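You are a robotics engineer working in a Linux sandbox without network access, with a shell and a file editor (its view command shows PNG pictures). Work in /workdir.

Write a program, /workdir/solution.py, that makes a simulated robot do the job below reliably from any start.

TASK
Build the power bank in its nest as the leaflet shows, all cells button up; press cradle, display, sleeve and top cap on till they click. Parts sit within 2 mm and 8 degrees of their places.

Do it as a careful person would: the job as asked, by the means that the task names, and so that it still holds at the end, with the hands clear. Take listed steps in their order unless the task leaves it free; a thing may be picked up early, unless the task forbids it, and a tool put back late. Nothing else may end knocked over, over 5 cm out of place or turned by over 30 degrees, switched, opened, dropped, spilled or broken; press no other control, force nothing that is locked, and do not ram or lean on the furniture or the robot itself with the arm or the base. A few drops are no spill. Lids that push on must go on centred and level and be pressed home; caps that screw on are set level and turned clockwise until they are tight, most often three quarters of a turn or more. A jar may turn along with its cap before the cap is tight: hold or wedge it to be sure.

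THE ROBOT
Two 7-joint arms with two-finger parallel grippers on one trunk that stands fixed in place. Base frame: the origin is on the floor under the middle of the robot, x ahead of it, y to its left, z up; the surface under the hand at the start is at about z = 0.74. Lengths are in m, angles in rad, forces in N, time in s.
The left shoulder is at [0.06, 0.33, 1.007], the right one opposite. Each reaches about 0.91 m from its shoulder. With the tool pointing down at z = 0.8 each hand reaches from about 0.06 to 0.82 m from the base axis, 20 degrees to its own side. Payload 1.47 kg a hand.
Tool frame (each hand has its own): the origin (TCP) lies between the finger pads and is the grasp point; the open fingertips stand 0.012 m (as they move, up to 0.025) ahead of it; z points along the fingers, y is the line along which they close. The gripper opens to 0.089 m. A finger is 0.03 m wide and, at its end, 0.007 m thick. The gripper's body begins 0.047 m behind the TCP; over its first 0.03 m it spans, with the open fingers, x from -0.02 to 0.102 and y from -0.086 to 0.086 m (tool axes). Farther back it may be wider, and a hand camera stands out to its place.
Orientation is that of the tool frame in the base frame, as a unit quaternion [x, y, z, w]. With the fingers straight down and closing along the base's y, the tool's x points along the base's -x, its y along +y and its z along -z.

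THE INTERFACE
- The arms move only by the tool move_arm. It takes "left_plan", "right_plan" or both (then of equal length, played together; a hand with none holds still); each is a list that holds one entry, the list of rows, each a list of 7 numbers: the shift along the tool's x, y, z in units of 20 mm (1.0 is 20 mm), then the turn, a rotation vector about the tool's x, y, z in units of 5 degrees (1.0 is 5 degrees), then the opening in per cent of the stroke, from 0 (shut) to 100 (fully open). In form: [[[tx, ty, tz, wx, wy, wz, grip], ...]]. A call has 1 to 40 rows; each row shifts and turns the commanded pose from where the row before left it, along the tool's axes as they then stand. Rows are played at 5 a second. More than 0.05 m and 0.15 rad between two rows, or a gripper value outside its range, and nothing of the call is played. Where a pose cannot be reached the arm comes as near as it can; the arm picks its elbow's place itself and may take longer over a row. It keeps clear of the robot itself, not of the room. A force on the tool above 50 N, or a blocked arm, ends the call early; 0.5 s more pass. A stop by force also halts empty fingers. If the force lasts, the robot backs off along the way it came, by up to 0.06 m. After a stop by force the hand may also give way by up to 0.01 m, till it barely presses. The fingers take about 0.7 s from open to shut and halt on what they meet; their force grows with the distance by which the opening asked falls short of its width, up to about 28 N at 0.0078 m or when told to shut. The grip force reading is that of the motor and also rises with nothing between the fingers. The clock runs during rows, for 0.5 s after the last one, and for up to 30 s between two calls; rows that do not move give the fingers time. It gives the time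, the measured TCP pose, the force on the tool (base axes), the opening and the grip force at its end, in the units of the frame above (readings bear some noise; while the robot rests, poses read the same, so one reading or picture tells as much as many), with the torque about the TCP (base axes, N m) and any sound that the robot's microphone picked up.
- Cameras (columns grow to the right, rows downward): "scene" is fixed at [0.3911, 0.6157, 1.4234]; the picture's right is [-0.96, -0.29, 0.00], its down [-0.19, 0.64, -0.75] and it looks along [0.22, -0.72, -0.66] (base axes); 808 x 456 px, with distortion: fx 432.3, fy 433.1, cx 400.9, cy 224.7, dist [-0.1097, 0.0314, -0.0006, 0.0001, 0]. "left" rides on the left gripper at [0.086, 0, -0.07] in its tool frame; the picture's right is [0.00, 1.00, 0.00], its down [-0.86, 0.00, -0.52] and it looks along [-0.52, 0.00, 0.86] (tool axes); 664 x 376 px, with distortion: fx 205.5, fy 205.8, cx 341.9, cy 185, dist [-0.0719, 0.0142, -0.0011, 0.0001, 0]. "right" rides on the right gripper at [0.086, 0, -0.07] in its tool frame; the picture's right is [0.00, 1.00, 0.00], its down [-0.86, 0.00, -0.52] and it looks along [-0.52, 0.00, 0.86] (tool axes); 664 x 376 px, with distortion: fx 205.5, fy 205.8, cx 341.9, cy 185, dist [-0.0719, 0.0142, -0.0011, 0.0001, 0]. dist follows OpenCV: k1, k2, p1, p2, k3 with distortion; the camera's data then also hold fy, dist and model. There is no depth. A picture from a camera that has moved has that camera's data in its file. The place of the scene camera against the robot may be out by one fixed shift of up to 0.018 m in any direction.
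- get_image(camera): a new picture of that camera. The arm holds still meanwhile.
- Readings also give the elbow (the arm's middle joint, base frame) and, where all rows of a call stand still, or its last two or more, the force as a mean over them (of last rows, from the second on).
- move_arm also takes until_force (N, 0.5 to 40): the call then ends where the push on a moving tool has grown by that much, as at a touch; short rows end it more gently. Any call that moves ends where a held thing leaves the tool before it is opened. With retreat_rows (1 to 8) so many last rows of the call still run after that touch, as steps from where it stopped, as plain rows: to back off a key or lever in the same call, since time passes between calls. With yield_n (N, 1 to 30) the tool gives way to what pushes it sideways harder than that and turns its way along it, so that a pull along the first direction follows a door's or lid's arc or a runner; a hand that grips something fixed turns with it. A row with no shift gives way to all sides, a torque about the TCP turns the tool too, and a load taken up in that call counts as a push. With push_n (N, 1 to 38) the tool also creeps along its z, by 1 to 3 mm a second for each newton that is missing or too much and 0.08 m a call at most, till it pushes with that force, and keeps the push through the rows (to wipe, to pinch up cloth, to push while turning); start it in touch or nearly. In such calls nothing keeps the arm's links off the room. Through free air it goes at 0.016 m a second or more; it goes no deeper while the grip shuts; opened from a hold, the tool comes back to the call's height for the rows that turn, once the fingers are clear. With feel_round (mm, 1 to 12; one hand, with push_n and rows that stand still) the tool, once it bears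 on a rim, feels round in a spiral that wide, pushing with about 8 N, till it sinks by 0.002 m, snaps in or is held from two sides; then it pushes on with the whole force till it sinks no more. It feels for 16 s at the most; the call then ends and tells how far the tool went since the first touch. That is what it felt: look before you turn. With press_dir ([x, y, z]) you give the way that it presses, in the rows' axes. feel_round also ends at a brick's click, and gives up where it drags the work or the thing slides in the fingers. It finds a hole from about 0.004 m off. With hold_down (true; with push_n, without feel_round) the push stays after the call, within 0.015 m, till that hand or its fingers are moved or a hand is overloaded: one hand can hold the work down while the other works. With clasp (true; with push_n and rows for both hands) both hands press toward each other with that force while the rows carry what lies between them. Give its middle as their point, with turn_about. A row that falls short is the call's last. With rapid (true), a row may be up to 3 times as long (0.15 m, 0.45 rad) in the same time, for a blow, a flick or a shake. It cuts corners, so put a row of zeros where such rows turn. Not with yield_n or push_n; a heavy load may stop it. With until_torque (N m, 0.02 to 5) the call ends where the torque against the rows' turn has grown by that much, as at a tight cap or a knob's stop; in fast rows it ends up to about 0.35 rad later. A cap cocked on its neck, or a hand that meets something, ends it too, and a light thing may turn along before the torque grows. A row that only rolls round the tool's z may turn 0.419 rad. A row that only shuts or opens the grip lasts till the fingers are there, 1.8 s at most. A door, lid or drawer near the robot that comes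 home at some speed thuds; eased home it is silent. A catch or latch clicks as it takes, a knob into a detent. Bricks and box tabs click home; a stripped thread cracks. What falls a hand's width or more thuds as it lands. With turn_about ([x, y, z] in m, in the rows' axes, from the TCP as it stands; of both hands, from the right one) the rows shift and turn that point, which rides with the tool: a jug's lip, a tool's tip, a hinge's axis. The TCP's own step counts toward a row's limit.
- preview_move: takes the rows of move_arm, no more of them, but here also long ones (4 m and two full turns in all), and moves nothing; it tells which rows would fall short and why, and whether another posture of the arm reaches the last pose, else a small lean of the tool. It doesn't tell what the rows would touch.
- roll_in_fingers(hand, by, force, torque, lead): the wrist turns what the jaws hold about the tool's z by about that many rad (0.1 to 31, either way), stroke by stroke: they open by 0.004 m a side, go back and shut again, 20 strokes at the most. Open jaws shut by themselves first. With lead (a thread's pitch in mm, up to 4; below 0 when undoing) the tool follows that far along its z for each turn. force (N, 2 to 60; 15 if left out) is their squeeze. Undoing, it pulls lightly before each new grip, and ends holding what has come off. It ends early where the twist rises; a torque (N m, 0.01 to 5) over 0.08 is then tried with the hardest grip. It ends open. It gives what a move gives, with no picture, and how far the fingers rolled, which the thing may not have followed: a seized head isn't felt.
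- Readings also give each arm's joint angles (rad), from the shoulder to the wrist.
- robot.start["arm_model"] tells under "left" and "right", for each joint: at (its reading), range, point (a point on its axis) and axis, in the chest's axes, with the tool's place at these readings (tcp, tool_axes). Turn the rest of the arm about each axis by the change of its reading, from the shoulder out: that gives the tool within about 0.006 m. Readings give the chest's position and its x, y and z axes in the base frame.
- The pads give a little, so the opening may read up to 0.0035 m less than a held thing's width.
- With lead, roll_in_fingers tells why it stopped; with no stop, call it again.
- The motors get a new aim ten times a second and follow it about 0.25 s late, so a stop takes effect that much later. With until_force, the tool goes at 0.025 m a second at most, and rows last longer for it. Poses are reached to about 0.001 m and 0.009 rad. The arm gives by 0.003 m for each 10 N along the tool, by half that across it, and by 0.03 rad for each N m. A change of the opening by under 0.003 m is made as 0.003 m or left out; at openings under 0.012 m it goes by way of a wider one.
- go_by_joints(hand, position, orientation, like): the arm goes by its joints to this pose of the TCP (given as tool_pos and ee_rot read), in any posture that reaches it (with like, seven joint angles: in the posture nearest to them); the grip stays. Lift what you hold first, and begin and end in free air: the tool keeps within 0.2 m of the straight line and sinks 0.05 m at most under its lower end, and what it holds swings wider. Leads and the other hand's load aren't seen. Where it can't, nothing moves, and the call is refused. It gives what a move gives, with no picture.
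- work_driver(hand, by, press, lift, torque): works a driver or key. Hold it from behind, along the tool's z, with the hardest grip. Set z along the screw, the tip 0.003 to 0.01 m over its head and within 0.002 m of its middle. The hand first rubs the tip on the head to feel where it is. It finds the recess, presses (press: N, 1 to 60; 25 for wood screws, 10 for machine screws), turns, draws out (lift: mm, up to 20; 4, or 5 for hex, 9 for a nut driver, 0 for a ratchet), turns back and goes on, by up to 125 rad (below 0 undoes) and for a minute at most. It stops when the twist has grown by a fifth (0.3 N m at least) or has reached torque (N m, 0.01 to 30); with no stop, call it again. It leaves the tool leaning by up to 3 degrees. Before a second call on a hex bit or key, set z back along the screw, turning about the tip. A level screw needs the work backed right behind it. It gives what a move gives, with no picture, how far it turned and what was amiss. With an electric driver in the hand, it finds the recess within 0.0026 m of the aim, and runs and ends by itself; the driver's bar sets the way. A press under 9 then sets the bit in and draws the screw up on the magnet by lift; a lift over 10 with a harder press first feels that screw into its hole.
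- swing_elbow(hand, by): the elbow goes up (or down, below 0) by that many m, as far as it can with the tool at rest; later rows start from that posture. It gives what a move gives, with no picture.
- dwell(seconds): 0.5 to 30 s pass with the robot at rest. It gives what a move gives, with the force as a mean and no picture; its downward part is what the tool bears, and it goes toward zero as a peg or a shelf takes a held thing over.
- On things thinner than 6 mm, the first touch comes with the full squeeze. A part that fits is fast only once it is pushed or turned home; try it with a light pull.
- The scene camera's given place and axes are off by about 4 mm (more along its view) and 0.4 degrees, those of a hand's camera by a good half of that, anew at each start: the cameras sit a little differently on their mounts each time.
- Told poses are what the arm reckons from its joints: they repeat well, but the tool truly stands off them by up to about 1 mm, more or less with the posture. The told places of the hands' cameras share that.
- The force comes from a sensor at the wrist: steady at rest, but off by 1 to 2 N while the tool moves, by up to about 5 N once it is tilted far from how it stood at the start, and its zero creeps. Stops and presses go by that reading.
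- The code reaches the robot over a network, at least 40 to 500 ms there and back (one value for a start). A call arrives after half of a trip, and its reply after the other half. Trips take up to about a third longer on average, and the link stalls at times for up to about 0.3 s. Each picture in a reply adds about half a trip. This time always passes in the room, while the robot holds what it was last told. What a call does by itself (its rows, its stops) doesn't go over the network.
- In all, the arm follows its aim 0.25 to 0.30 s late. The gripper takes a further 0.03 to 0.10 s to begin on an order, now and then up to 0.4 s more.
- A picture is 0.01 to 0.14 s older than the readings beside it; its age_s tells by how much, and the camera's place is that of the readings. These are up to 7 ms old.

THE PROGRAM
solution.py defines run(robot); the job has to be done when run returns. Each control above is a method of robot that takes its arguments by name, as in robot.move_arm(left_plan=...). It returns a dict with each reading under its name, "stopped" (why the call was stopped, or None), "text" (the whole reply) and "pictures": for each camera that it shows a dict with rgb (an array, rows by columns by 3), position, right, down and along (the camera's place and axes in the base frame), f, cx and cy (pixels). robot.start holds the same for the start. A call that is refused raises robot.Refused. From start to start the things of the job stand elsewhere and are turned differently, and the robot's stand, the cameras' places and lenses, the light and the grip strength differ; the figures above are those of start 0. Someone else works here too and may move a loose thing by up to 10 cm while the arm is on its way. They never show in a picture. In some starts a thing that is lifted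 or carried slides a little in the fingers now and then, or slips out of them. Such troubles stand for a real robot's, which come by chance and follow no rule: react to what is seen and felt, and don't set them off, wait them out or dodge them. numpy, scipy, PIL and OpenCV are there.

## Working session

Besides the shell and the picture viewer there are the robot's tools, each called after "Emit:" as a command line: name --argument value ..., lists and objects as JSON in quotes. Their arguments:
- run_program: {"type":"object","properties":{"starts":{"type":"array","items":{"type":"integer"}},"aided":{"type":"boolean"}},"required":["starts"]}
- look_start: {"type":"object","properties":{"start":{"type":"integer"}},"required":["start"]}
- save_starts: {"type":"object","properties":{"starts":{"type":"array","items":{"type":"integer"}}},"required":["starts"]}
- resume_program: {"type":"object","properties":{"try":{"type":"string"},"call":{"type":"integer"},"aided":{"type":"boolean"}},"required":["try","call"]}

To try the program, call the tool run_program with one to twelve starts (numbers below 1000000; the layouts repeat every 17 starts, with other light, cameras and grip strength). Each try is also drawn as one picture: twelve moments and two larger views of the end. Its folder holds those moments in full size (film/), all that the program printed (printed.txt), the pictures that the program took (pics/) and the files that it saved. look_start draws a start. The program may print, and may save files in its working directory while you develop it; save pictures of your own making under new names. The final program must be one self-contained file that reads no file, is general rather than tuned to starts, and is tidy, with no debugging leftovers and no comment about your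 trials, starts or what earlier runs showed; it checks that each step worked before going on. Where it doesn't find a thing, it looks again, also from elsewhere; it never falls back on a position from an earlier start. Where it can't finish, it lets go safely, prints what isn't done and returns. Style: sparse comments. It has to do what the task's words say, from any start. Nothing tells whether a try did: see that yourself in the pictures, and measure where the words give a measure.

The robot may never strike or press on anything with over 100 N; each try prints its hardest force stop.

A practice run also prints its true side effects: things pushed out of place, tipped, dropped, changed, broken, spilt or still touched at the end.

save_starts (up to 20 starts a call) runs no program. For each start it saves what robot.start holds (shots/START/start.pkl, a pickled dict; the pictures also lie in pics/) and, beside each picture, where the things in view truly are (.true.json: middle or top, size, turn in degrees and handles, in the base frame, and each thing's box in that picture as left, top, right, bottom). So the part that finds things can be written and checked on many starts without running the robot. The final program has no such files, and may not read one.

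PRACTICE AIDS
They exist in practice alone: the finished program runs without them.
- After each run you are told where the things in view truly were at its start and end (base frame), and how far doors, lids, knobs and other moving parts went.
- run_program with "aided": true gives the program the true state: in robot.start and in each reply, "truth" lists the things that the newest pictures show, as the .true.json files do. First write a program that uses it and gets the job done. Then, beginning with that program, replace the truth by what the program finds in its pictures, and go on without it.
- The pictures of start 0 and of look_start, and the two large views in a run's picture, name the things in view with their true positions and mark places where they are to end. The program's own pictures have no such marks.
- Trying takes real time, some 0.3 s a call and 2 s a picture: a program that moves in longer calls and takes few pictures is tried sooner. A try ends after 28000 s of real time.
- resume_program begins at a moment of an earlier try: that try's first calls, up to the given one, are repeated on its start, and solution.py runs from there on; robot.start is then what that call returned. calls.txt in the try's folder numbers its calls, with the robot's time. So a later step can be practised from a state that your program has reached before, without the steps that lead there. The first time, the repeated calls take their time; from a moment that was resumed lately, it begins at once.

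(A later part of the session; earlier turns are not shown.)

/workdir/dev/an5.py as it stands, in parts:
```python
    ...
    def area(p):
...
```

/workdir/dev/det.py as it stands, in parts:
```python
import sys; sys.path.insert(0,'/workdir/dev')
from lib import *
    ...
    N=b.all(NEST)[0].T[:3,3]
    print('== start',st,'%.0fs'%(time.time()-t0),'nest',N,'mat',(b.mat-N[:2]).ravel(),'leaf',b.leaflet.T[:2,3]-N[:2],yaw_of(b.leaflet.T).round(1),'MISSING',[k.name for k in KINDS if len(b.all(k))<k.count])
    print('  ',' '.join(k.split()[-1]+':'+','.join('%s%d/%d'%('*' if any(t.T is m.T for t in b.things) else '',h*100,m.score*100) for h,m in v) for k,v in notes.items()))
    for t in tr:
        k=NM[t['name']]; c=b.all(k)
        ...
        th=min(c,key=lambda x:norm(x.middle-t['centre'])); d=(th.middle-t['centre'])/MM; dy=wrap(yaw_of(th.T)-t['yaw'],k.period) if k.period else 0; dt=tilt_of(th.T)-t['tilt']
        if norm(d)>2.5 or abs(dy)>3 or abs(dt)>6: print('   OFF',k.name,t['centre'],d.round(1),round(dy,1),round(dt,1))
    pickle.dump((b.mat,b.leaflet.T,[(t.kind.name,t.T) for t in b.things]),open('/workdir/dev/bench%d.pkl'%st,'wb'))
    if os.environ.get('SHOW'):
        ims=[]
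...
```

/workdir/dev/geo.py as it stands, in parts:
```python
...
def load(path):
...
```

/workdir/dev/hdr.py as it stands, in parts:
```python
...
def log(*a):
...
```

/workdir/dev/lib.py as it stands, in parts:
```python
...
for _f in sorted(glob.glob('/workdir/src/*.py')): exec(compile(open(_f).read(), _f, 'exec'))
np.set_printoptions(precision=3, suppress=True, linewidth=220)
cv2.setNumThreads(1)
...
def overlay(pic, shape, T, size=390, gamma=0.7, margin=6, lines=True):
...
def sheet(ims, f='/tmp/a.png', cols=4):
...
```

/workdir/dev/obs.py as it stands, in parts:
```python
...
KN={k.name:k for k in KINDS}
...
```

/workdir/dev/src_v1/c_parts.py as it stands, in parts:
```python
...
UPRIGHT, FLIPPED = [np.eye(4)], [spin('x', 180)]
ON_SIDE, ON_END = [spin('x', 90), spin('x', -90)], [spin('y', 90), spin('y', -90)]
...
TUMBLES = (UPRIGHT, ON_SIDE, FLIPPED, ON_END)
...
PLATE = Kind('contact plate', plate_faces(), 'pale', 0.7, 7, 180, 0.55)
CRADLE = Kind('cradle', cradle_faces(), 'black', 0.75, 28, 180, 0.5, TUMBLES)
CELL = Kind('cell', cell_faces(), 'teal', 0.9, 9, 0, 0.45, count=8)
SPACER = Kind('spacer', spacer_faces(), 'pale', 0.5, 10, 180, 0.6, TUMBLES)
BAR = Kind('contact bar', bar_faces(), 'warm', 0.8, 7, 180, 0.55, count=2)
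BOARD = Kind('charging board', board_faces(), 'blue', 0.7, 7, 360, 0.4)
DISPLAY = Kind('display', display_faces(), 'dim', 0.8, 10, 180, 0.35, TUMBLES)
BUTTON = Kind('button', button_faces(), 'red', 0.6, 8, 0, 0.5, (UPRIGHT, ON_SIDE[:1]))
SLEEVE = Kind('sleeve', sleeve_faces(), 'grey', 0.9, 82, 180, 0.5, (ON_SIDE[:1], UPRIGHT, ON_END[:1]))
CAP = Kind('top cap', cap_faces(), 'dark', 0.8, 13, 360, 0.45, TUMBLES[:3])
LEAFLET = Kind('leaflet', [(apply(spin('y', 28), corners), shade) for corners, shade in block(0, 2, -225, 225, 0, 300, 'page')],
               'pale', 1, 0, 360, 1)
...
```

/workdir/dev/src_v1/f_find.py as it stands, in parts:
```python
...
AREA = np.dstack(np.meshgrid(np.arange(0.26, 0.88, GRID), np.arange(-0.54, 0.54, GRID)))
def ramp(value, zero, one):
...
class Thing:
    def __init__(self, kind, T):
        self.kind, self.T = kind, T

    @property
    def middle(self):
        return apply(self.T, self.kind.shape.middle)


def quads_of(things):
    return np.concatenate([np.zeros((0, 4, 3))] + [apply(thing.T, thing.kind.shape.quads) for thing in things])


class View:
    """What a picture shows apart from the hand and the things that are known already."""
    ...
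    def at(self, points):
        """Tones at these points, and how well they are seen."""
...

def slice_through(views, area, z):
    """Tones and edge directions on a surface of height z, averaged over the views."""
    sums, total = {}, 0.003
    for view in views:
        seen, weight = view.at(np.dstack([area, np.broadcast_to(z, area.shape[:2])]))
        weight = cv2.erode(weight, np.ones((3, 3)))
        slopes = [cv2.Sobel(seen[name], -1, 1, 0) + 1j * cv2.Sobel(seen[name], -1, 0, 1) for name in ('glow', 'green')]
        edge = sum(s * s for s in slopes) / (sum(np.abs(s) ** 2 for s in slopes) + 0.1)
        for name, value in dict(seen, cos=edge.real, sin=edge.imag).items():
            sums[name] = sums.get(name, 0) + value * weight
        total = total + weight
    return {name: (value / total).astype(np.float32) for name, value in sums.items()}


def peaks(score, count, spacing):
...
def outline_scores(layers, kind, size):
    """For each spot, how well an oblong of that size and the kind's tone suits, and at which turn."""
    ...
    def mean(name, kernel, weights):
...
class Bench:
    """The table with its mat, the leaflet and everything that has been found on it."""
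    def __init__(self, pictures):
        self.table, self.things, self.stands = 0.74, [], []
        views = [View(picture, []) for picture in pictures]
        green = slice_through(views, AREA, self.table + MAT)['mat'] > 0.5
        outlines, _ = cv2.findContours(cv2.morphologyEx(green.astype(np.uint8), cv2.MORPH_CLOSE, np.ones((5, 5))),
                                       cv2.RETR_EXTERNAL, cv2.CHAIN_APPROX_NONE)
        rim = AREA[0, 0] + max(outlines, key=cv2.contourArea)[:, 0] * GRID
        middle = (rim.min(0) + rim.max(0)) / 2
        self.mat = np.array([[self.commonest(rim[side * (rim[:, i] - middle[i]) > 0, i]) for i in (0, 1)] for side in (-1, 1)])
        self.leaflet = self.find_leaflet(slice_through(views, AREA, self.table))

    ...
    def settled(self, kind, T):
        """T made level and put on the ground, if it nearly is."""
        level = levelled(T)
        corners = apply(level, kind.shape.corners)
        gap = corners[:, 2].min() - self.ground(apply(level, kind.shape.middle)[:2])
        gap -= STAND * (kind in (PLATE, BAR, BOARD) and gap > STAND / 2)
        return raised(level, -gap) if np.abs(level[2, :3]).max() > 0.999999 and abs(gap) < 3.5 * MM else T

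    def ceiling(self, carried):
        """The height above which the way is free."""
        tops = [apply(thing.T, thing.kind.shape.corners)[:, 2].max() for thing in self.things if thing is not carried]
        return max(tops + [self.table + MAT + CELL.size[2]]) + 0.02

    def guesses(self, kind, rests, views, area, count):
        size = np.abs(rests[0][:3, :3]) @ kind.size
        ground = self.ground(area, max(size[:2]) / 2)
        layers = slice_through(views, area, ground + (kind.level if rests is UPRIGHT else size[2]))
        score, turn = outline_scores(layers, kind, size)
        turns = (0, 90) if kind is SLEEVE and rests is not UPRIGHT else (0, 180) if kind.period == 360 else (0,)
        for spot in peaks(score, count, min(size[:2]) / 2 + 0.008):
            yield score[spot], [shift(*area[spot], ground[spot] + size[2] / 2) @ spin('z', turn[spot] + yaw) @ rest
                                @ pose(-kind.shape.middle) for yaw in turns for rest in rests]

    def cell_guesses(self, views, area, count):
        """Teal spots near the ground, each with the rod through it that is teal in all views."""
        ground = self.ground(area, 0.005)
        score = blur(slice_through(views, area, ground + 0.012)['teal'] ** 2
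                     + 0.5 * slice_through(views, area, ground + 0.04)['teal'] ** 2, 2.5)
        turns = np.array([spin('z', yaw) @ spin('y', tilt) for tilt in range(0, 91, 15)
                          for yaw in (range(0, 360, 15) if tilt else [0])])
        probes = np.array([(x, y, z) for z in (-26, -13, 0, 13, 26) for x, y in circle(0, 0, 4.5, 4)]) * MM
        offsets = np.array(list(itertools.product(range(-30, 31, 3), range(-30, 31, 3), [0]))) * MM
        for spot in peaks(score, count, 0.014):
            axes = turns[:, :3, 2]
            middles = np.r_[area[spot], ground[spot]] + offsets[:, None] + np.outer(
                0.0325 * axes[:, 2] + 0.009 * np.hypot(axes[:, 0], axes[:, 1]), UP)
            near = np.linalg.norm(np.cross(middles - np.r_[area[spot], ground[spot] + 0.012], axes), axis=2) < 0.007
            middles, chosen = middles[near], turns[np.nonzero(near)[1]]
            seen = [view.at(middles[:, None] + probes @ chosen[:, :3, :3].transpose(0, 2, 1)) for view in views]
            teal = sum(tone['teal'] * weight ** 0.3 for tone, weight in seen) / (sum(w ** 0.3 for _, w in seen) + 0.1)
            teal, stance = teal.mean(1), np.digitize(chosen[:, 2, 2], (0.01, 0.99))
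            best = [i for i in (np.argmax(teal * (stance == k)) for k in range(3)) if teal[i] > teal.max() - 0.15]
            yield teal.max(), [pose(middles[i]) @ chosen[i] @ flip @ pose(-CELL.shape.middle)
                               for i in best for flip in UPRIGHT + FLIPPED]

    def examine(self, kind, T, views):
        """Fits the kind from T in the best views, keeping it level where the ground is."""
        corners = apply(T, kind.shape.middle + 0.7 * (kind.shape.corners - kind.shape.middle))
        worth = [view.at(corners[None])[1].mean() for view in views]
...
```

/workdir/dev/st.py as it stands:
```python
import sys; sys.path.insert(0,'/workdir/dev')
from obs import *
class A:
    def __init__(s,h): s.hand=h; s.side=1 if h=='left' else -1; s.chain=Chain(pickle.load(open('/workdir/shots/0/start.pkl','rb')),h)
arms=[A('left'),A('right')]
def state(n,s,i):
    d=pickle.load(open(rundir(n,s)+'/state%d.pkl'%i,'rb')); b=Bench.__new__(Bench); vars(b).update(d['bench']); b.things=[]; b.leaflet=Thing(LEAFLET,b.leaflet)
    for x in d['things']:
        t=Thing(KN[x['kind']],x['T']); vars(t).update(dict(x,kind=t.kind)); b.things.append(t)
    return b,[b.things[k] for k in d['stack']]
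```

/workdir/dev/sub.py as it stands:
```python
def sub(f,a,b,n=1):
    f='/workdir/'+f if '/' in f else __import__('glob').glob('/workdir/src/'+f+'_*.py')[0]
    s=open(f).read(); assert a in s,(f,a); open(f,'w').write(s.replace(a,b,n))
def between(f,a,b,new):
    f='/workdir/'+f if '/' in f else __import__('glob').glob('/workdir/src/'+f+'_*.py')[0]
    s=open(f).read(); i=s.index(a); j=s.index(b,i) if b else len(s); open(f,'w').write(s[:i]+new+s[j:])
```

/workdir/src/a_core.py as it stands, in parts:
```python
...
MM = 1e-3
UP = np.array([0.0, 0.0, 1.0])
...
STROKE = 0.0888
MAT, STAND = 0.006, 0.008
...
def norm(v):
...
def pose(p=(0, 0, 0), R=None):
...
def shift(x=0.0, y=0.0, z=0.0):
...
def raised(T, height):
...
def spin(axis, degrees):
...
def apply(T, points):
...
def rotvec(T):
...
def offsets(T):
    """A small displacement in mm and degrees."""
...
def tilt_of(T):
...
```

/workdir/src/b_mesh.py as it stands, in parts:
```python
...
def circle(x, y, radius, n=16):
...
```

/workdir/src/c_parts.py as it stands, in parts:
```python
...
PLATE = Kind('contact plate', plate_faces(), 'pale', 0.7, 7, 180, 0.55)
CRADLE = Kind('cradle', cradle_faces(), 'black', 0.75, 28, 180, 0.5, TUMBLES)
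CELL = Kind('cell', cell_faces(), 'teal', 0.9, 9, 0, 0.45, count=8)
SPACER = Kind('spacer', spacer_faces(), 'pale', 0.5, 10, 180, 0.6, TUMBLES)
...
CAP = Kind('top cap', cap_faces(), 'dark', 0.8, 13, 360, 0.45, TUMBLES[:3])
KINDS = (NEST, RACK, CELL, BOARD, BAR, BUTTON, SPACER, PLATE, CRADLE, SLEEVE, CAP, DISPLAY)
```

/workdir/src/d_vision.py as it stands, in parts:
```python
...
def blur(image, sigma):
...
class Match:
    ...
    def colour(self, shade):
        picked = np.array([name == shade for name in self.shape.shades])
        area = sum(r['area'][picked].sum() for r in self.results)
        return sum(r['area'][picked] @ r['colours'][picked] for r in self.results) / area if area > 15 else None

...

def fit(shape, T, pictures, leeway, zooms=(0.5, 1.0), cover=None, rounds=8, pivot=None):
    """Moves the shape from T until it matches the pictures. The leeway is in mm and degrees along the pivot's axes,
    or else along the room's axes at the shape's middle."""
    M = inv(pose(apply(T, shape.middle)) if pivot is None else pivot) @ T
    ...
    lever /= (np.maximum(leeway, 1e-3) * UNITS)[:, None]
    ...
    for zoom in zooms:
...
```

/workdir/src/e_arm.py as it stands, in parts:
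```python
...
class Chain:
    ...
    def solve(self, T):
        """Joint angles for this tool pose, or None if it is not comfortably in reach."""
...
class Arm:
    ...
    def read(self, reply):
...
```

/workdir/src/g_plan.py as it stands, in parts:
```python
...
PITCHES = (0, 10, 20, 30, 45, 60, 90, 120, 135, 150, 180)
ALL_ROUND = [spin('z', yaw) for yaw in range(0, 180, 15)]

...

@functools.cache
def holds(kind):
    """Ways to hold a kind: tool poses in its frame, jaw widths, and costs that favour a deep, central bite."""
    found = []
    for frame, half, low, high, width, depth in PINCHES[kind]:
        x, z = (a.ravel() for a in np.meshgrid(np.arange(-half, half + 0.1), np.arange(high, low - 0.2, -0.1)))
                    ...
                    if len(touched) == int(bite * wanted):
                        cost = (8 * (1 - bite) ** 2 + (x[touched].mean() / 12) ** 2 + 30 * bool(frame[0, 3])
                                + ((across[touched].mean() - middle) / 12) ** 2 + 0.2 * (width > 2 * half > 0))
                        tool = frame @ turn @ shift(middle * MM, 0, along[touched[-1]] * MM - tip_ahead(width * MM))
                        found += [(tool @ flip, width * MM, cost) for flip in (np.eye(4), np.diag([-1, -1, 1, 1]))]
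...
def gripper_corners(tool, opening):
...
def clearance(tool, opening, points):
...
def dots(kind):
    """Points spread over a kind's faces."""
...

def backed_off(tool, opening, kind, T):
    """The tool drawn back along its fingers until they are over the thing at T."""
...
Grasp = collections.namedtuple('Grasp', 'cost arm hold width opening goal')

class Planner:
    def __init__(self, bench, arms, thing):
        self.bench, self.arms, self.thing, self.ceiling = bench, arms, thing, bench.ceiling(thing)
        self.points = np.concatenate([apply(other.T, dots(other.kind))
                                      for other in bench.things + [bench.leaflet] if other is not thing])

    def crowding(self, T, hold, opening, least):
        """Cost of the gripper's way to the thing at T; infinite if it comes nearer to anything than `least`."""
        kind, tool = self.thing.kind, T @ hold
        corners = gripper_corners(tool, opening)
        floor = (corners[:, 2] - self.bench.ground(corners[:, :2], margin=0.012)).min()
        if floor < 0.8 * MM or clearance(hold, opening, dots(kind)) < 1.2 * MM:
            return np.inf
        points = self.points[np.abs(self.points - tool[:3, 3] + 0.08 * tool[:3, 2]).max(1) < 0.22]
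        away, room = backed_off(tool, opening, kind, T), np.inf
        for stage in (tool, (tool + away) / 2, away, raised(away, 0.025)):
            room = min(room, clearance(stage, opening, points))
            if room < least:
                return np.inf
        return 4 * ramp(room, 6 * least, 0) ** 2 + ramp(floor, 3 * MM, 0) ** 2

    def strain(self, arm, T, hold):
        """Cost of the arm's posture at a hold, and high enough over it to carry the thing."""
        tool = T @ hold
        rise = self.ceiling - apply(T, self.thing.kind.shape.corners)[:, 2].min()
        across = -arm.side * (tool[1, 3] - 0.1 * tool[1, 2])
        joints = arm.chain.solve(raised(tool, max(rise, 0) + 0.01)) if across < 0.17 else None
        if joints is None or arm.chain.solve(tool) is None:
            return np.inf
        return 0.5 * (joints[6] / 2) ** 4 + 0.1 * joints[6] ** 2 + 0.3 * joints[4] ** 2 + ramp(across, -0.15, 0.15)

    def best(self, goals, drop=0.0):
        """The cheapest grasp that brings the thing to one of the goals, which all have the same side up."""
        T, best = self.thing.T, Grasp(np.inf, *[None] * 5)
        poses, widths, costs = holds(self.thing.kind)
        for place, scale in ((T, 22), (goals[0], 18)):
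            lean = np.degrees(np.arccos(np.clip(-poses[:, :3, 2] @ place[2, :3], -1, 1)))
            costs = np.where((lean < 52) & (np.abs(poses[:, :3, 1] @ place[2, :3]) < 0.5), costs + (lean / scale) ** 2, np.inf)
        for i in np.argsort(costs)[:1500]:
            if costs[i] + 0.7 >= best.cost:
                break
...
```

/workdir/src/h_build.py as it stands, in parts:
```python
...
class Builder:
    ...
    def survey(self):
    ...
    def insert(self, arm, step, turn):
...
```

```bash
cd /workdir; cat > /tmp/e.py <<'E'
import sys; sys.path.insert(0,'/workdir/dev')
from sub import *
sub('c',"28, 180, 0.5, TUMBLES)","28, 180, 0.5, (UPRIGHT, ON_SIDE[:1], ON_END[:1]))")
sub('c',"9, 0, 0.45, count=8)","9, 0, 0.5, count=8)")
sub('c',"KINDS = (","""LOOK_ALIKES = {CELL: FLIPPED, SPACER: FLIPPED, BOARD: [spin('z', 180)], SLEEVE: [spin('y', 90)],
               CAP: [spin(axis, 180) for axis in 'xyz']}
KINDS = (""")
sub('f',"self.kind, self.T = kind, T\n","self.kind, self.T, self.lost = kind, T, False\n")
sub('f',"""        return apply(self.T, self.kind.shape.middle)
""","""        return apply(self.T, self.kind.shape.middle)

    @property
    def top(self):
        return np.r_[self.middle[:2], apply(self.T, self.kind.shape.corners)[:, 2].max()]
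""")
sub('f',"self.table, self.things, self.stands = 0.74, [], []","self.table, self.things, self.stands, self.decoys = 0.74, [], [], []")
between('f','    def ceiling(',None,'''    def ceiling(self, carried):
        """The height above which the way is free."""
        tops = [thing.top[2] for thing in self.things if thing is not carried and not thing.lost]
        return max(tops + [self.table + MAT + CELL.size[2]]) + 0.02

    def all(self, kind):
        return [thing for thing in self.things if thing.kind is kind]

    def missing(self):
        return [kind for kind in KINDS if len(self.all(kind)) < kind.count]

    def outline_guesses(self, kind, rests, views):
        size = np.abs(rests[0][:3, :3]) @ kind.size
        ground = self.ground(AREA, max(size[:2]) / 2)
        layers = slice_through(views, ground + (kind.level if rests is UPRIGHT else size[2]))
        score, turn = outline_scores(layers, kind, size)
        turns = (0, 90) if kind is SLEEVE and rests is not UPRIGHT else (0, 180) if kind.period == 360 else (0,)
        for spot in peaks(score, 5, min(size[:2]) / 2 + 0.008):
            middle = shift(*AREA[spot], ground[spot] + size[2] / 2)
            yield (score[spot] * (1 if rests is kind.rests[0] else 0.85),
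                   [middle @ spin('z', turn[spot] + yaw) @ rest @ pose(-kind.shape.middle)
                    for yaw in turns for rest in rests])

    def cell_guesses(self, views):
        """Teal spots near the ground, each with the rod through it that is teal in all views."""
        ground = self.ground(AREA, 0.005)
        score = blur(slice_through(views, ground + 0.012)['teal'] ** 2
                     + 0.5 * slice_through(views, ground + 0.04)['teal'] ** 2, 2.5)
        turns = np.array([spin('z', yaw) @ spin('y', tilt) for tilt in range(0, 91, 15)
                          for yaw in (range(0, 360, 15) if tilt else [0])])
        probes = [(x, y, z) for z in (-26, -13, 0, 13, 26) for x, y in circle(0, 0, 4.5, 4)]
        probes = np.array(probes + [(x, y, 32) for x, y in circle(0, 0, 4.5, 4)]) * MM
        shifts = np.array(list(itertools.product(range(-30, 31, 3), range(-30, 31, 3), [0]))) * MM
        axes = turns[:, :3, 2]
        for spot in peaks(score, 4, 0.014):
            foot = np.r_[AREA[spot], ground[spot]]
            middles = foot + shifts[:, None] + np.outer(0.0325 * axes[:, 2] + 0.009 * np.hypot(*axes[:, :2].T), UP)
            near = np.linalg.norm(np.cross(middles - foot - 0.012 * UP, axes), axis=2) < 0.007 + 0.007 * axes[:, 2] ** 50
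            middles, chosen = middles[near], turns[np.nonzero(near)[1]]
            seen = [view.at(middles[:, None] + probes @ chosen[:, :3, :3].transpose(0, 2, 1)) for view in views]
            teal, pale = (sum(tone[name] * w ** 0.3 for tone, w in seen) / (sum(w ** 0.3 for _, w in seen) + 0.1)
                          for name in ('teal', 'pale'))
            stance, teal = np.digitize(chosen[:, 2, 2], (0.01, 0.99)), teal[:, :-4].mean(1)
            worth = teal * (1 + 0.7 * pale[:, -4:].mean(1) * (stance == 2))
            best = [i for i in (np.argmax(worth * (stance == k)) for k in range(3)) if worth[i] > worth.max() - 0.2]
            yield teal.max(), [pose(middles[i]) @ chosen[i] @ flip @ pose(-CELL.shape.middle)
                               for i in best for flip in UPRIGHT + FLIPPED]

    def guesses(self, kind, views, hard):
        """Likely places, each as a measure of its promise and some poses."""
        found = self.cell_guesses(views) if kind is CELL else [
            guess for rests in kind.rests[:None if hard else 1] for guess in self.outline_guesses(kind, rests, views)]
        around = circle(0, 0, min(0.011, kind.size.max() / 6), 6) if hard else []
        return [(hint, [shift(x, y) @ T for x, y in [(0, 0)] + around for T in poses]) for hint, poses in found]

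    def lies_flat(self, kind, T):
        corners = apply(T, kind.shape.corners)
        return np.ptp(self.ground(corners[:, :2], 2 * MM)) == 0 and np.abs(T[2, :3]).max() > 0.9999

    def examine(self, kind, poses, views):
        """The best fit from these poses in the nearest views, kept level where the ground is."""
        corners = apply(poses[0], kind.shape.middle + 0.7 * (kind.shape.corners - kind.shape.middle))
        worth = [view.at(corners[None])[1].mean() for view in views]
        pictures = [views[i].picture for i in np.argsort(worth)[::-1][:3] if worth[i] > 0.05 * max(worth)]
        zooms, cover = (0.5, 1.0) if kind.size.max() > 0.05 else (1.0,), quads_of(self.things)

        def attempt(T, pictures, zooms, rounds):
            rise, lean = (5 if kind in ON_STANDS else 1, 0.5) if self.lies_flat(kind, T) else (4, 8)
            return fit(kind.shape, T, pictures, (5, 5, rise, lean, lean, 8), zooms, cover, rounds)

        if len(poses) > 4:
            rough = sorted((attempt(T, pictures[:2], zooms[:1], 4) for T in poses), key=lambda match: -match.score)
            poses = [match.T for match in rough[:3]]
        return best_of(attempt(T, pictures, zooms, 8) for T in poses)

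    def search(self, kind, pictures, hard, hunches=()):
        """Adds the things of this kind that are missing and show in the pictures."""
        while kind in self.missing():
            views, best = [View(picture, self.things + [self.leaflet]) for picture in pictures], (0, None)
            guesses = self.guesses(kind, views, hard) + [(1, [T]) for T in hunches]
            for hint, poses in sorted(guesses, key=lambda guess: -guess[0]):
                if hint * (0.9 if kind.count == 1 or hard else 0) < best[0]:
                    break
                match = self.examine(kind, poses, views)
                thing = Thing(kind, self.settled(kind, match.T))
                doubt = 0.15 * sum(d.kind is kind and norm(d.middle - thing.middle) < 0.008 for d in self.decoys)
                log('  found', kind.name, 'hard' * hard, round(float(hint), 2), round(float(match.score), 2), thing.middle / MM, round(tilt_of(thing.T)), quiet=not hard)
                if match.score > kind.good - 0.08 * hard and hint * (match.score - doubt) > best[0]:
                    best = hint * (match.score - doubt), thing
            if not best[1]:
                return
            self.things.append(best[1])

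    def review(self, pictures, fixed):
        """Corrects the places of the loose things, and forgets those that are gone."""
        views = [View(picture, [self.leaflet]) for picture in pictures]
        self.things = [thing for thing in self.things if not thing.lost]
        for thing in [thing for thing in self.things if thing not in fixed]:
            self.things.remove(thing)
            match = self.examine(thing.kind, [thing.T], views)
            log('  review', thing.kind.name, round(float(match.score), 2), offsets(inv(thing.T) @ match.T), quiet=match.score > thing.kind.good)
            if match.score > thing.kind.good - 0.08:
                thing.T = self.settled(thing.kind, match.T)
                self.things.append(thing)
''')
sub('c',"LOOK_ALIKES = ","ON_STANDS = (PLATE, BAR, BOARD)\nLOOK_ALIKES = ")
sub('f',"kind in (PLATE, BAR, BOARD) and","kind in ON_STANDS and")
sub('f',"def slice_through(views, area, z):","def slice_through(views, z):")
sub('f',"np.dstack([area, np.broadcast_to(z, area.shape[:2])])","np.dstack([AREA, np.broadcast_to(z, AREA.shape[:2])])")
sub('f',"slice_through(views, AREA, ","slice_through(views, ",9)
sub('d','def fit(','''def best_of(matches):
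    return max(matches, key=lambda match: match.score)


def fit(''')
sub('dev/lib.py',"np.set_printoptions","def log(*a, quiet=False):\n    if not quiet or os.environ.get('V'): print(*a)\nnp.set_printoptions")
between('dev/det.py',"    b.note=","    N=b.all","    for hard in (False,True):\n        for k in KINDS: b.search(k,ps,hard)\n")
between('dev/det.py',"    print('  ',' '.join","    for t in tr","")
between('dev/det.py',"    if os.environ",None,"")
sub('dev/det.py',"'nest',N,'mat',(b.mat-N[:2]).ravel(),","")
sub('dev/det.py',"norm(d)>2.5","norm(d)>3.5")
E
python3 /tmp/e.py; cd dev; (python3 det.py 0 1 2 3 4 5 6 7 8 > /tmp/d0.txt 2>&1 &  python3 det.py 9 10 11 12 13 14 15 16 > /tmp/d1.txt 2>&1; wait); cat /tmp/d0.txt /tmp/d1.txt | cut -c1-200
```

```text
== start 0 29s leaf [ 0.176 -0.128] 0.0 MISSING []
== start 1 28s leaf [ 0.193 -0.001] 0.0 MISSING []
   OFF display [0.652, 0.362, 0.749] [-0.1  1.3 -2.4] -3.2 -9.0
== start 2 27s leaf [ 0.198 -0.004] 0.0 MISSING []
  found cell hard 0.91 0.35 [ 595.557 -415.516  749.074] 90
  found cell hard 0.91 0.33 [ 595.248 -417.937  749.074] 90
  found cell hard 0.9 0.39 [ 588.513 -387.674  765.7  ] 46
  found cell hard 0.89 0.35 [ 598.156 -391.021  770.834] 151
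== start 3 39s leaf [0.194 0.011] 0.0 MISSING ['cell']
   OFF cell [0.581, -0.421, 0.749] [40.6 86.7 29.7] 0 -90.0
== start 4 30s leaf [ 0.176 -0.131] 0.0 MISSING []
== start 5 29s leaf [ 0.194 -0.001] 0.0 MISSING []
== start 6 29s leaf [ 0.188 -0.043] -0.5 MISSING []
== start 7 29s leaf [ 0.194 -0.003] 0.0 MISSING []
== start 8 28s leaf [0.174 0.123] 0.0 MISSING []
== start 9 27s leaf [ 0.194 -0.039] -1.0 MISSING []
== start 10 30s leaf [0.194 0.001] 0.0 MISSING []
   OFF display [0.597, 0.354, 0.751] [-1.2 -0.7 -1.2] 3.1 3.8
== start 11 28s leaf [ 0.193 -0.005] -0.5 MISSING []
== start 12 27s leaf [ 0.194 -0.001] 0.0 MISSING []
== start 13 28s leaf [0.196 0.   ] 0.0 MISSING []
   OFF sleeve [0.457, -0.186, 0.767] [-3.4  2.5 -4.5] 89.5 2.2
  found spacer hard 0.9 0.56 [495.397 102.078 755.85 ] 180
  found spacer hard 0.74 0.48 [616.843 -32.481 766.9  ] 90
  found spacer hard 0.71 0.6 [513.372 -29.975 766.9  ] 90
  found spacer hard 0.69 0.77 [634.696 -54.167 755.85 ] 0
  found spacer hard 0.68 0.47 [616.138 -53.331 766.9  ] 90
  found spacer hard 0.68 0.59 [513.38  -46.952 766.9  ] 90
  found spacer hard 0.65 0.32 [654.384 -73.774 787.3  ] 90
  found spacer hard 0.65 0.48 [634.748 -52.296 755.85 ] 180
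  found spacer hard 0.64 0.64 [ 780.842 -186.216  760.9  ] 90
  found spacer hard 0.63 0.47 [ 844.003 -173.601  749.85 ] 0
== start 14 46s leaf [0.193 0.001] 0.0 MISSING []
== start 15 30s leaf [ 0.195 -0.001] 0.0 MISSING []
== start 16 28s leaf [0.201 0.001] 0.0 MISSING []
```

```bash
cd /workdir/dev; cat > /tmp/t.py <<'E'
import sys; sys.path.insert(0,'/workdir/dev')
from top import *
st=3; ps,tr=survey(st); b=Bench(ps); mat,lf,th=pickle.load(open('/workdir/dev/bench%s.pkl'%st,'rb')); b.things=[Thing(KN[n],T) for n,T in th]
views=[View(p,b.things+[b.leaflet]) for p in ps]; print(b.mat,[t for t in tr if t['tilt']>20 and 'cell' in t['name']])
G=b.guesses(CELL,views,False); ims=[]
for h,P in G: print(h,[(apply(T,CELL.shape.middle).round(3),T[:3,2].round(2)) for T in P[::2]])
m=b.examine(CELL,G[0][1],views)
for k in (4,5):
    ims+=[overlay(ps[k],CELL.shape,G[0][1][0],margin=25),overlay(ps[k],CELL.shape,m.T,margin=25)]
sheet(ims)
E
python3 /tmp/t.py
```

```text
[[ 0.442 -0.374]
 [ 0.738  0.302]] [{'name': 'lithium cell', 'centre': [0.581, -0.421, 0.749], 'size': [0.018, 0.018, 0.065], 'yaw': 177.0, 'tilt': 90, 'foot_top_z': [0.737, 0.761]}]
0.89596117 [(array([ 0.581, -0.421,  0.749]), array([-0., -1.,  0.])), (array([ 0.593, -0.4  ,  0.769]), array([0.5 , 0.5 , 0.71]))]
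0.90507495 [(array([ 0.579, -0.424,  0.749]), array([0., 1., 0.])), (array([ 0.585, -0.424,  0.757]), array([0.25, 0.93, 0.26]))]
0.9052269 [(array([ 0.58 , -0.42 ,  0.749]), array([-0., -1.,  0.])), (array([ 0.589, -0.42 ,  0.764]), array([0.43, 0.75, 0.5 ]))]
0.8906906 [(array([ 0.58 , -0.422,  0.749]), array([0., 1., 0.])), (array([ 0.598, -0.392,  0.773]), array([0.48, 0.13, 0.87]))]
```

View /tmp/a.png

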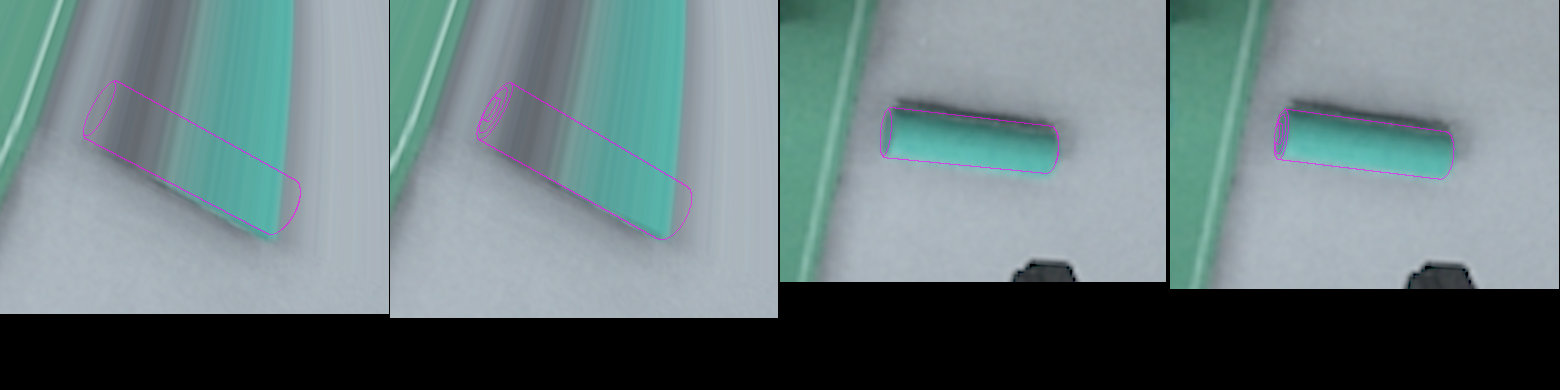

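```bash
cd /workdir; cat > /tmp/e.py <<'E'
import sys; sys.path.insert(0,'/workdir/dev')
from sub import *
sub('c',"9, 0, 0.5, count=8)","9, 0, 0.36, count=8)")
sub('d',"if area > 15 else","if area > 60 else")
between('f','    def guesses(','    def lies_flat','''    def guesses(self, kind, views, hard, hunches):
        """Likely places, each as a measure of its promise and some poses."""
        for thing in hunches:
            seen = [view.at(thing.middle + 0.6 * (apply(thing.T, dots(kind))[None] - thing.middle)) for view in views]
            share = sum((tone[kind.tone] * w).sum() for tone, w in seen) / (sum(w.sum() for _, w in seen) + 1e-3)
            if share > 0.4 * kind.share:
                yield 0.9, [thing.T]
        around = circle(0, 0, min(0.011, kind.size.max() / 6), 6) if hard else []
        for rests in kind.rests[:None if hard else 1]:
            for hint, poses in self.cell_guesses(views) if kind is CELL else self.outline_guesses(kind, rests, views):
                yield hint, [shift(x, y) @ T for x, y in [(0, 0)] + around for T in poses]

''')
between('f','    def search(',None,'''    def search(self, kind, pictures, hard, hunches=()):
        """Adds the things of this kind that are missing and show in the pictures."""
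        hunches = iter([thing for thing in hunches if thing.kind is kind])
        while kind in self.missing():
            views, best = [View(picture, self.things + [self.leaflet]) for picture in pictures], (0, None)
            for hint, poses in self.guesses(kind, views, hard, hunches):
                if 0.9 * hint < best[0]:
                    continue
                match = self.examine(kind, poses, views)
                thing = Thing(kind, self.settled(kind, match.T))
                doubt = 0.15 * sum(d.kind is kind and norm(d.middle - thing.middle) < 0.008 for d in self.decoys)
                taken = any(norm(other.middle - thing.middle) < 0.008 for other in self.all(kind))
                log('  found', kind.name, 'hard' * hard, round(float(hint), 2), round(float(match.score), 2), thing.middle / MM, round(tilt_of(thing.T)), quiet=not hard)
                if match.score > kind.good - 0.08 * hard and hint * (match.score - doubt) > best[0] and not taken:
                    best = hint * (match.score - doubt), thing
                    if kind.count > 1 and match.score > 0.55:
                        break
            if not best[1]:
                return
            self.things.append(best[1])

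    def search_all(self, pictures, hunches=()):
        """First looks for everything as it usually lies, then harder for what is left, and for what fell."""
        fallen = [thing.kind for thing in hunches if thing.lost and len(thing.kind.rests) > 1]
        for hard, kind in itertools.product((False, True), KINDS):
            if hard or kind not in fallen:
                self.search(kind, pictures, hard, hunches)
''')
# dots() moves next to Thing
s=open('/workdir/src/g_plan.py').read(); i=s.index('@functools.cache\ndef dots'); j=s.index('def backed_off'); d=s[i:j]; open('/workdir/src/g_plan.py','w').write(s[:i]+s[j:])
sub('f','def quads_of(',d+'def quads_of(')
between('dev/det.py',"    for hard in","    N=b.all","    b.search_all(ps)\n")
E
python3 /tmp/e.py; cd dev; (python3 det.py 0 1 2 3 4 5 6 7 8 > /tmp/d0.txt 2>&1 &  python3 det.py 9 10 11 12 13 14 15 16 > /tmp/d1.txt 2>&1; wait); cat /tmp/d0.txt /tmp/d1.txt | grep -v "found spacer"| cut -c1-200
```

```text
== start 0 27s leaf [ 0.176 -0.128] 0.0 MISSING []
== start 1 27s leaf [ 0.193 -0.001] 0.0 MISSING []
   OFF display [0.652, 0.362, 0.749] [-0.1  1.3 -2.4] -3.2 -9.0
== start 2 24s leaf [ 0.198 -0.004] 0.0 MISSING []
== start 3 30s leaf [0.194 0.011] 0.0 MISSING []
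== start 4 29s leaf [ 0.176 -0.131] 0.0 MISSING []
== start 5 24s leaf [ 0.194 -0.001] 0.0 MISSING []
== start 6 24s leaf [ 0.188 -0.043] -0.5 MISSING []
== start 7 29s leaf [ 0.194 -0.003] 0.0 MISSING []
== start 8 27s leaf [0.174 0.123] 0.0 MISSING []
== start 9 23s leaf [ 0.194 -0.039] -1.0 MISSING []
== start 10 28s leaf [0.194 0.001] 0.0 MISSING []
   OFF display [0.597, 0.354, 0.751] [-1.2 -0.7 -1.2] 3.1 3.8
== start 11 26s leaf [ 0.193 -0.005] -0.5 MISSING []
== start 12 27s leaf [ 0.194 -0.001] 0.0 MISSING []
== start 13 24s leaf [0.196 0.   ] 0.0 MISSING []
   OFF sleeve [0.457, -0.186, 0.767] [-3.4  2.5 -4.5] 89.5 2.2
== start 14 43s leaf [0.193 0.001] 0.0 MISSING []
== start 15 25s leaf [ 0.195 -0.001] 0.0 MISSING []
== start 16 26s leaf [0.201 0.001] 0.0 MISSING []
```

```bash
cd /workdir; cat > /tmp/e.py <<'E'
import sys; sys.path.insert(0,'/workdir/dev')
from sub import *
between('g','ALL_ROUND = ','@functools.cache\ndef holds','''SIDES, ENDS, ALL_ROUND = np.eye(4), spin('z', 90), [spin('z', yaw) for yaw in range(0, 180, 15)]

# Where the jaws may close along y (mm): frame, half length, lowest and highest z, width, depth of a good bite, cost.
PINCHES = {
    PLATE: [(SIDES, 39, -0.7, 3, 38.4, 3.7, 0), (ENDS, 19, -0.7, 3, 79, 3.7, 3)],
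    CRADLE: [(SIDES, 41, 0, 28, 42.3, 12, 0), (ENDS, 21, 0, 28, 83, 12, 4)],
    CELL: [(frame, 0, 0, 64.2, 18.4, 12, 0) for frame in ALL_ROUND],
    SPACER: [(SIDES, 41, 0, 10.4, 42.3, 8, 0), (ENDS, 20, 0, 10.4, 83, 8, 4)],
    BAR: [(SIDES, 7, 1, 7.6, 2.1, 4.8, 0), (ENDS, 5, -2, 1.2, 78.3, 3.2, 15)],
    BOARD: [(SIDES, 38, -2.5, 1.7, 36.8, 4.2, 0), (shift(-0.026), 7, 4, 11.8, 22.7, 7, 9)],
    DISPLAY: [(SIDES, 12, 0, 9.5, 14, 5.5, 0), (ENDS, 7, 0, 9.5, 24, 5.5, 0.2)],
    BUTTON: [(frame, 0, 0, 10, 8.7, 6, 0) for frame in ALL_ROUND],
    SLEEVE: [(SIDES, 43, 0, 82, 46.8, 20, 0), (shift(z=0.041) @ spin('x', 90), 43, -23, 23, 82, 15, 4)]
            + [(shift(x) @ ENDS, 22, 0, 82, 1.8, 9, 30) for x in (-0.0429, 0.0429)],
    CAP: [(SIDES, 43, 4, 13, 46.8, 7, 0)],
}


''')
sub('g',"width, depth in PINCHES","width, depth, price in PINCHES")
sub('g','''                        cost = (8 * (1 - bite) ** 2 + (x[touched].mean() / 12) ** 2 + 30 * bool(frame[0, 3])
                                + ((across[touched].mean() - middle) / 12) ** 2 + 0.2 * (width > 2 * half > 0))
''','''                        cost = (price + 8 * (1 - bite) ** 2 + (x[touched].mean() / 12) ** 2
                                + ((across[touched].mean() - middle) / 12) ** 2)
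''')
between('g','class Planner:',None,'''class Planner:
    """Chooses how to take a thing that lies at T."""

    def __init__(self, bench, arms, thing, T=None):
        self.bench, self.arms, self.thing, self.kind = bench, arms, thing, thing.kind
        self.T, self.ceiling = thing.T if T is None else T, bench.ceiling(thing)
        self.points = np.concatenate([apply(other.T, dots(other.kind))
                                      for other in bench.things + [bench.leaflet] if other is not thing])

    def crowding(self, T, hold, opening, least):
        """Cost of the gripper's way to the thing at T; infinite if it comes nearer to anything than `least`."""
        tool = T @ hold
        corners, away = gripper_corners(tool, opening), backed_off(tool, opening, self.kind, T)
        floor = (corners[:, 2] - self.bench.ground(corners[:, :2], margin=0.012)).min()
        astray = np.abs(gripper_corners(away, opening)[:, 1] - self.bench.mat[:, 1].mean()).max() > 0.52
        if floor < 0.4 * MM or astray or clearance(hold, opening, dots(self.kind)) < 1.2 * MM:
            return np.inf
        points, room = self.points[np.abs(self.points - tool[:3, 3] + 0.08 * tool[:3, 2]).max(1) < 0.22], np.inf
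        for stage in (tool, (tool + away) / 2, away, raised(away, 0.025)):
            room = min(room, clearance(stage, opening, points))
            if room < least:
                return np.inf
        return 4 * ramp(room, 6 * least, 0) ** 2 + 2 * ramp(floor, 3 * MM, 0) ** 2

    def strain(self, arm, T, hold):
        """Cost of the arm's posture at a hold, and high enough over it to carry the thing."""
        tool = T @ hold
        rise = self.ceiling - apply(T, self.kind.shape.corners)[:, 2].min()
        across = -arm.side * (tool[1, 3] - 0.1 * tool[1, 2])
        joints = arm.chain.solve(raised(tool, max(rise, 0) + 0.01)) if across < 0.17 else None
        if joints is None or arm.chain.solve(tool) is None:
            return np.inf
        return 0.5 * (joints[6] / 2) ** 4 + 0.1 * joints[6] ** 2 + 0.3 * joints[4] ** 2 + ramp(across, -0.15, 0.15)

    def best(self, goals, drop=0.0, arms=None):
        """The cheapest grasp that brings the thing to one of the goals, which all have the same side up."""
        best = Grasp(np.inf, *[None] * 5)
        poses, widths, costs = holds(self.kind)
        for place, scale in zip([self.T] + goals, (22, 18)):
            lean = np.degrees(np.arccos(np.clip(-poses[:, :3, 2] @ place[2, :3], -1, 1)))
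            costs = np.where((lean < 52) & (np.abs(poses[:, :3, 1] @ place[2, :3]) < 0.7),
                             costs + (lean / scale) ** 2, np.inf)
        for i in np.argsort(costs)[:1500]:
            if costs[i] + 0.7 >= best.cost:
                break
            hold, width = poses[i], widths[i]
            squeeze, opening = min((self.crowding(self.T, hold, opening, 1.5 * MM) + extra, opening) for opening, extra
                                   in ((min(width + 0.011, STROKE), 0), (min(width + 0.005, STROKE), 0.7)))
            for arm in self.arms if squeeze + costs[i] < best.cost else ():
                taking = costs[i] + squeeze + self.strain(arm, self.T, hold)
                for goal in goals:
                    cost = taking + self.strain(arm, goal, hold) if taking + 0.2 < best.cost else np.inf
                    cost += self.crowding(raised(goal, drop), hold, width + 0.004, 0.4 * MM) if cost < best.cost else 0
                    if cost < best.cost:
                        best = Grasp(cost, arm, hold, width, opening, goal)
        return best if best.arm else None

    def free_places(self, rest):
        """Poses on bare parts of the mat that are easy to reach, with the given side up."""
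        size = np.abs(rest[:3, :3]) @ self.kind.size
        if not self.kind.period and abs(rest[2, 2]) < 0.1:
            size[2] = self.kind.size[0]
        radius = norm(size[:2]) / 2
        spots = np.array(list(itertools.product(*(np.arange(a + radius + 0.005, b - radius, 0.01)
                                                  for a, b in self.bench.mat.T))))
        room = cKDTree(np.concatenate([self.points] + self.bench.stands)[:, :2]).query(spots)[0] - radius
        worth = np.minimum(room, 0.04) - 0.1 * np.linalg.norm(spots - (0.52, self.T[1, 3] / 2), axis=1)
        worth[(room < 0.008) | (spots[:, 0] > 0.69)] = -np.inf
        places = []
        while len(places) < 36 and worth.max() > -np.inf:
            spot = spots[worth.argmax()]
            worth[np.linalg.norm(spots - spot, axis=1) < 0.06] = -np.inf
            middle = shift(*spot, self.bench.table + MAT + size[2] / 2)
            places += [middle @ spin('z', yaw) @ rest @ pose(-self.kind.shape.middle) for yaw in range(0, 360, 30)]
        return places

    def stand_up(self):
        return self.best(self.free_places(np.eye(4)))

    def lay_down(self):
        """A grasp that lays the thing where it can be stood up from."""
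        rests = [spin('x', 90) @ spin('z', yaw) for yaw in range(0, 360, 90 if self.kind.period else 30)]
        for rest in sorted(rests, key=lambda rest: -rest[2, :3] @ self.T[2, :3])[:4] * (self.kind not in ON_STANDS):
            places = self.free_places(rest)
            while places and (grasp := self.best(places)):
                if Planner(self.bench, self.arms, self.thing, grasp.goal).stand_up():
                    return grasp
                places = [T for T in places if norm(rotvec(inv(T) @ grasp.goal)) > 0.8]
        return None
''')
sub('g',"def best(self, goals, drop=0.0, arms=None):","def best(self, goals, drop=0.0):")
E
python3 /tmp/e.py; cat > dev/plan1.py <<'E'
import sys; sys.path.insert(0,'/workdir/dev')
from st import *
def bench(st):
    b=Bench.__new__(Bench); b.mat,lf,th=pickle.load(open('/workdir/dev/bench%d.pkl'%st,'rb')); b.things=[Thing(KN[n],T) for n,T in th]; b.table=.74
    if st in(0,4,8): lf=shift(*b.things[0].T[:2,3],.74)@shift(.194)
    b.leaflet=Thing(LEAFLET,lf); b.stands=[apply(t.T,dots(t.kind)) for t in b.things if t.kind in ON_STANDS]
    return b
steps=[(PLATE,0,0,0,2.5),(CRADLE,0,0,0,0)]+[(CELL,x,y,2.8,15) for x,y in SITES]+[(SPACER,0,0,59,0),(BAR,0,10.2,67.8,0),(BAR,0,-10.2,67.8,0),(BOARD,0,0,75.7,0),(DISPLAY,6,0,77.4,0),(BUTTON,28.9,0,77.4,0),(SLEEVE,0,0,0,0),(CAP,0,0,78.1,0)]
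if __name__=='__main__':
  for st in map(int,sys.argv[1:]):
    b=bench(st); N=b.things[0].T; done=[]; out=[]; t0=time.time()
    for k,x,y,z,drop in steps:
        seat=N@shift(x*MM,y*MM,(z+9.8)*MM); goals=[seat@spin('z',a) for a in range(0,360,k.period or 45)]
        th=min([t for t in b.all(k) if t not in done],key=lambda t:norm(t.T[:3,3]-N[:3,3])+(tilt_of(t.T)>20))
        for rep in range(4):
            t1=time.time(); P=Planner(b,arms,th); g=P.best(goals,drop*MM) if tilt_of(th.T)<50 else None; tag=''
            if not g: g=P.stand_up(); tag='UP'
            if not g: g=P.lay_down(); tag='LAY'
            if not g: out.append(k.name+' NONE'); break
            if tag or g.cost>3 or time.time()-t1>3: out.append('%s%s:%s%.1f/%d/w%d(%.0fs)'%(tag,k.name.split()[-1],g.arm.hand[0],g.cost,180-tilt_of(th.T@g.hold),g.width/MM,time.time()-t1))
            th.T=g.goal
            if not tag: break
        th.T=seat; done.append(th)
    print(st,'%.0fs'%(time.time()-t0),' '.join(out),flush=True)
E
cd dev; (python3 plan1.py 0 1 2 3 4 5 6 7 8 > /tmp/d0.txt 2>&1 &  python3 plan1.py 9 10 11 12 13 14 15 16 > /tmp/d1.txt 2>&1; wait); cat /tmp/d0.txt /tmp/d1.txt | cut -c1-300
```

```text
0 42s cell:r2.0/10/w18(7s) cell:r3.0/19/w18(19s) button:l3.3/10/w8(11s) UPsleeve:r43.8/44/w1(1s)
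1 16s cell:r1.4/9/w18(4s) button:l1.2/0/w8(5s) UPsleeve:r45.4/44/w1(0s)
2 20s cell:l1.5/10/w18(5s) button:l1.0/0/w8(4s) UPsleeve:r43.9/44/w1(0s)
3 47s plate:l5.4/0/w38(3s) cell:l1.6/10/w18(7s) UPcell:r13.3/45/w18(1s) button:l3.1/10/w8(14s) UPsleeve:r43.7/44/w1(0s) cap:r16.8/20/w46(15s)
4 42s cell:r1.9/10/w18(10s) cell:r3.1/19/w18(17s) button:r1.4/0/w8(6s) LAYsleeve:r4.3/0/w82(1s) UPsleeve:r43.3/44/w1(0s)
5 22s cell:l1.3/10/w18(3s) cell:r1.3/9/w18(4s) button:l1.0/0/w8(4s) UPsleeve:l43.9/45/w1(0s)
6 19s cell:l1.3/10/w18(3s) button:l1.1/0/w8(4s) UPsleeve:l42.7/44/w1(0s)
7 36s cell:r1.8/9/w18(6s) button:l4.4/0/w8(20s) UPsleeve:r43.3/44/w1(0s)
8 64s cell:r3.1/20/w18(19s) cell:r2.2/10/w18(11s) cell:r1.5/9/w18(5s) spacer:r4.9/20/w42(4s) button:r4.7/0/w8(21s) UPsleeve:r43.5/45/w1(0s)
9 24s plate:l3.9/0/w79(1s) cell:l1.4/9/w18(3s) button:l1.6/0/w8(14s) UPsleeve:r43.2/45/w1(1s)
10 23s plate:l3.5/0/w38(1s) cell:r1.4/9/w18(4s) button:r1.7/0/w8(10s) UPsleeve:l46.5/42/w1(0s)
11 37s cell:l1.5/9/w18(6s) cell:r1.5/10/w18(5s) button:r4.6/0/w8(21s) UPsleeve:l42.7/44/w1(0s)
12 52s LAYcell:r5.9/19/w18(33s) UPcell:r13.9/44/w18(1s) button:l1.3/0/w8(8s) UPsleeve:r43.1/44/w1(0s)
13 33s cell:r1.4/10/w18(3s) spacer:l5.9/9/w83(3s) button:r4.5/20/w8(19s) UPsleeve:r44.0/42/w1(0s)
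14 24s cell:r1.4/10/w18(5s) spacer:r5.0/0/w83(3s) button:l1.1/0/w8(5s) LAYsleeve:l5.6/0/w82(3s) UPsleeve:l43.3/45/w1(0s)
15 37s cell:r1.8/9/w18(7s) cell:r1.4/0/w18(4s) button:l2.6/10/w8(16s) UPsleeve:r43.2/44/w1(0s)
16 48s cell:l1.4/10/w18(3s) cell:l2.7/19/w18(13s) cell:l1.9/9/w18(10s) cell:r1.5/9/w18(5s) cell:r1.5/9/w18(3s) button:l0.8/0/w8(4s) LAYsleeve:r4.2/0/w82(1s) UPsleeve:r43.7/45/w1(0s)
```

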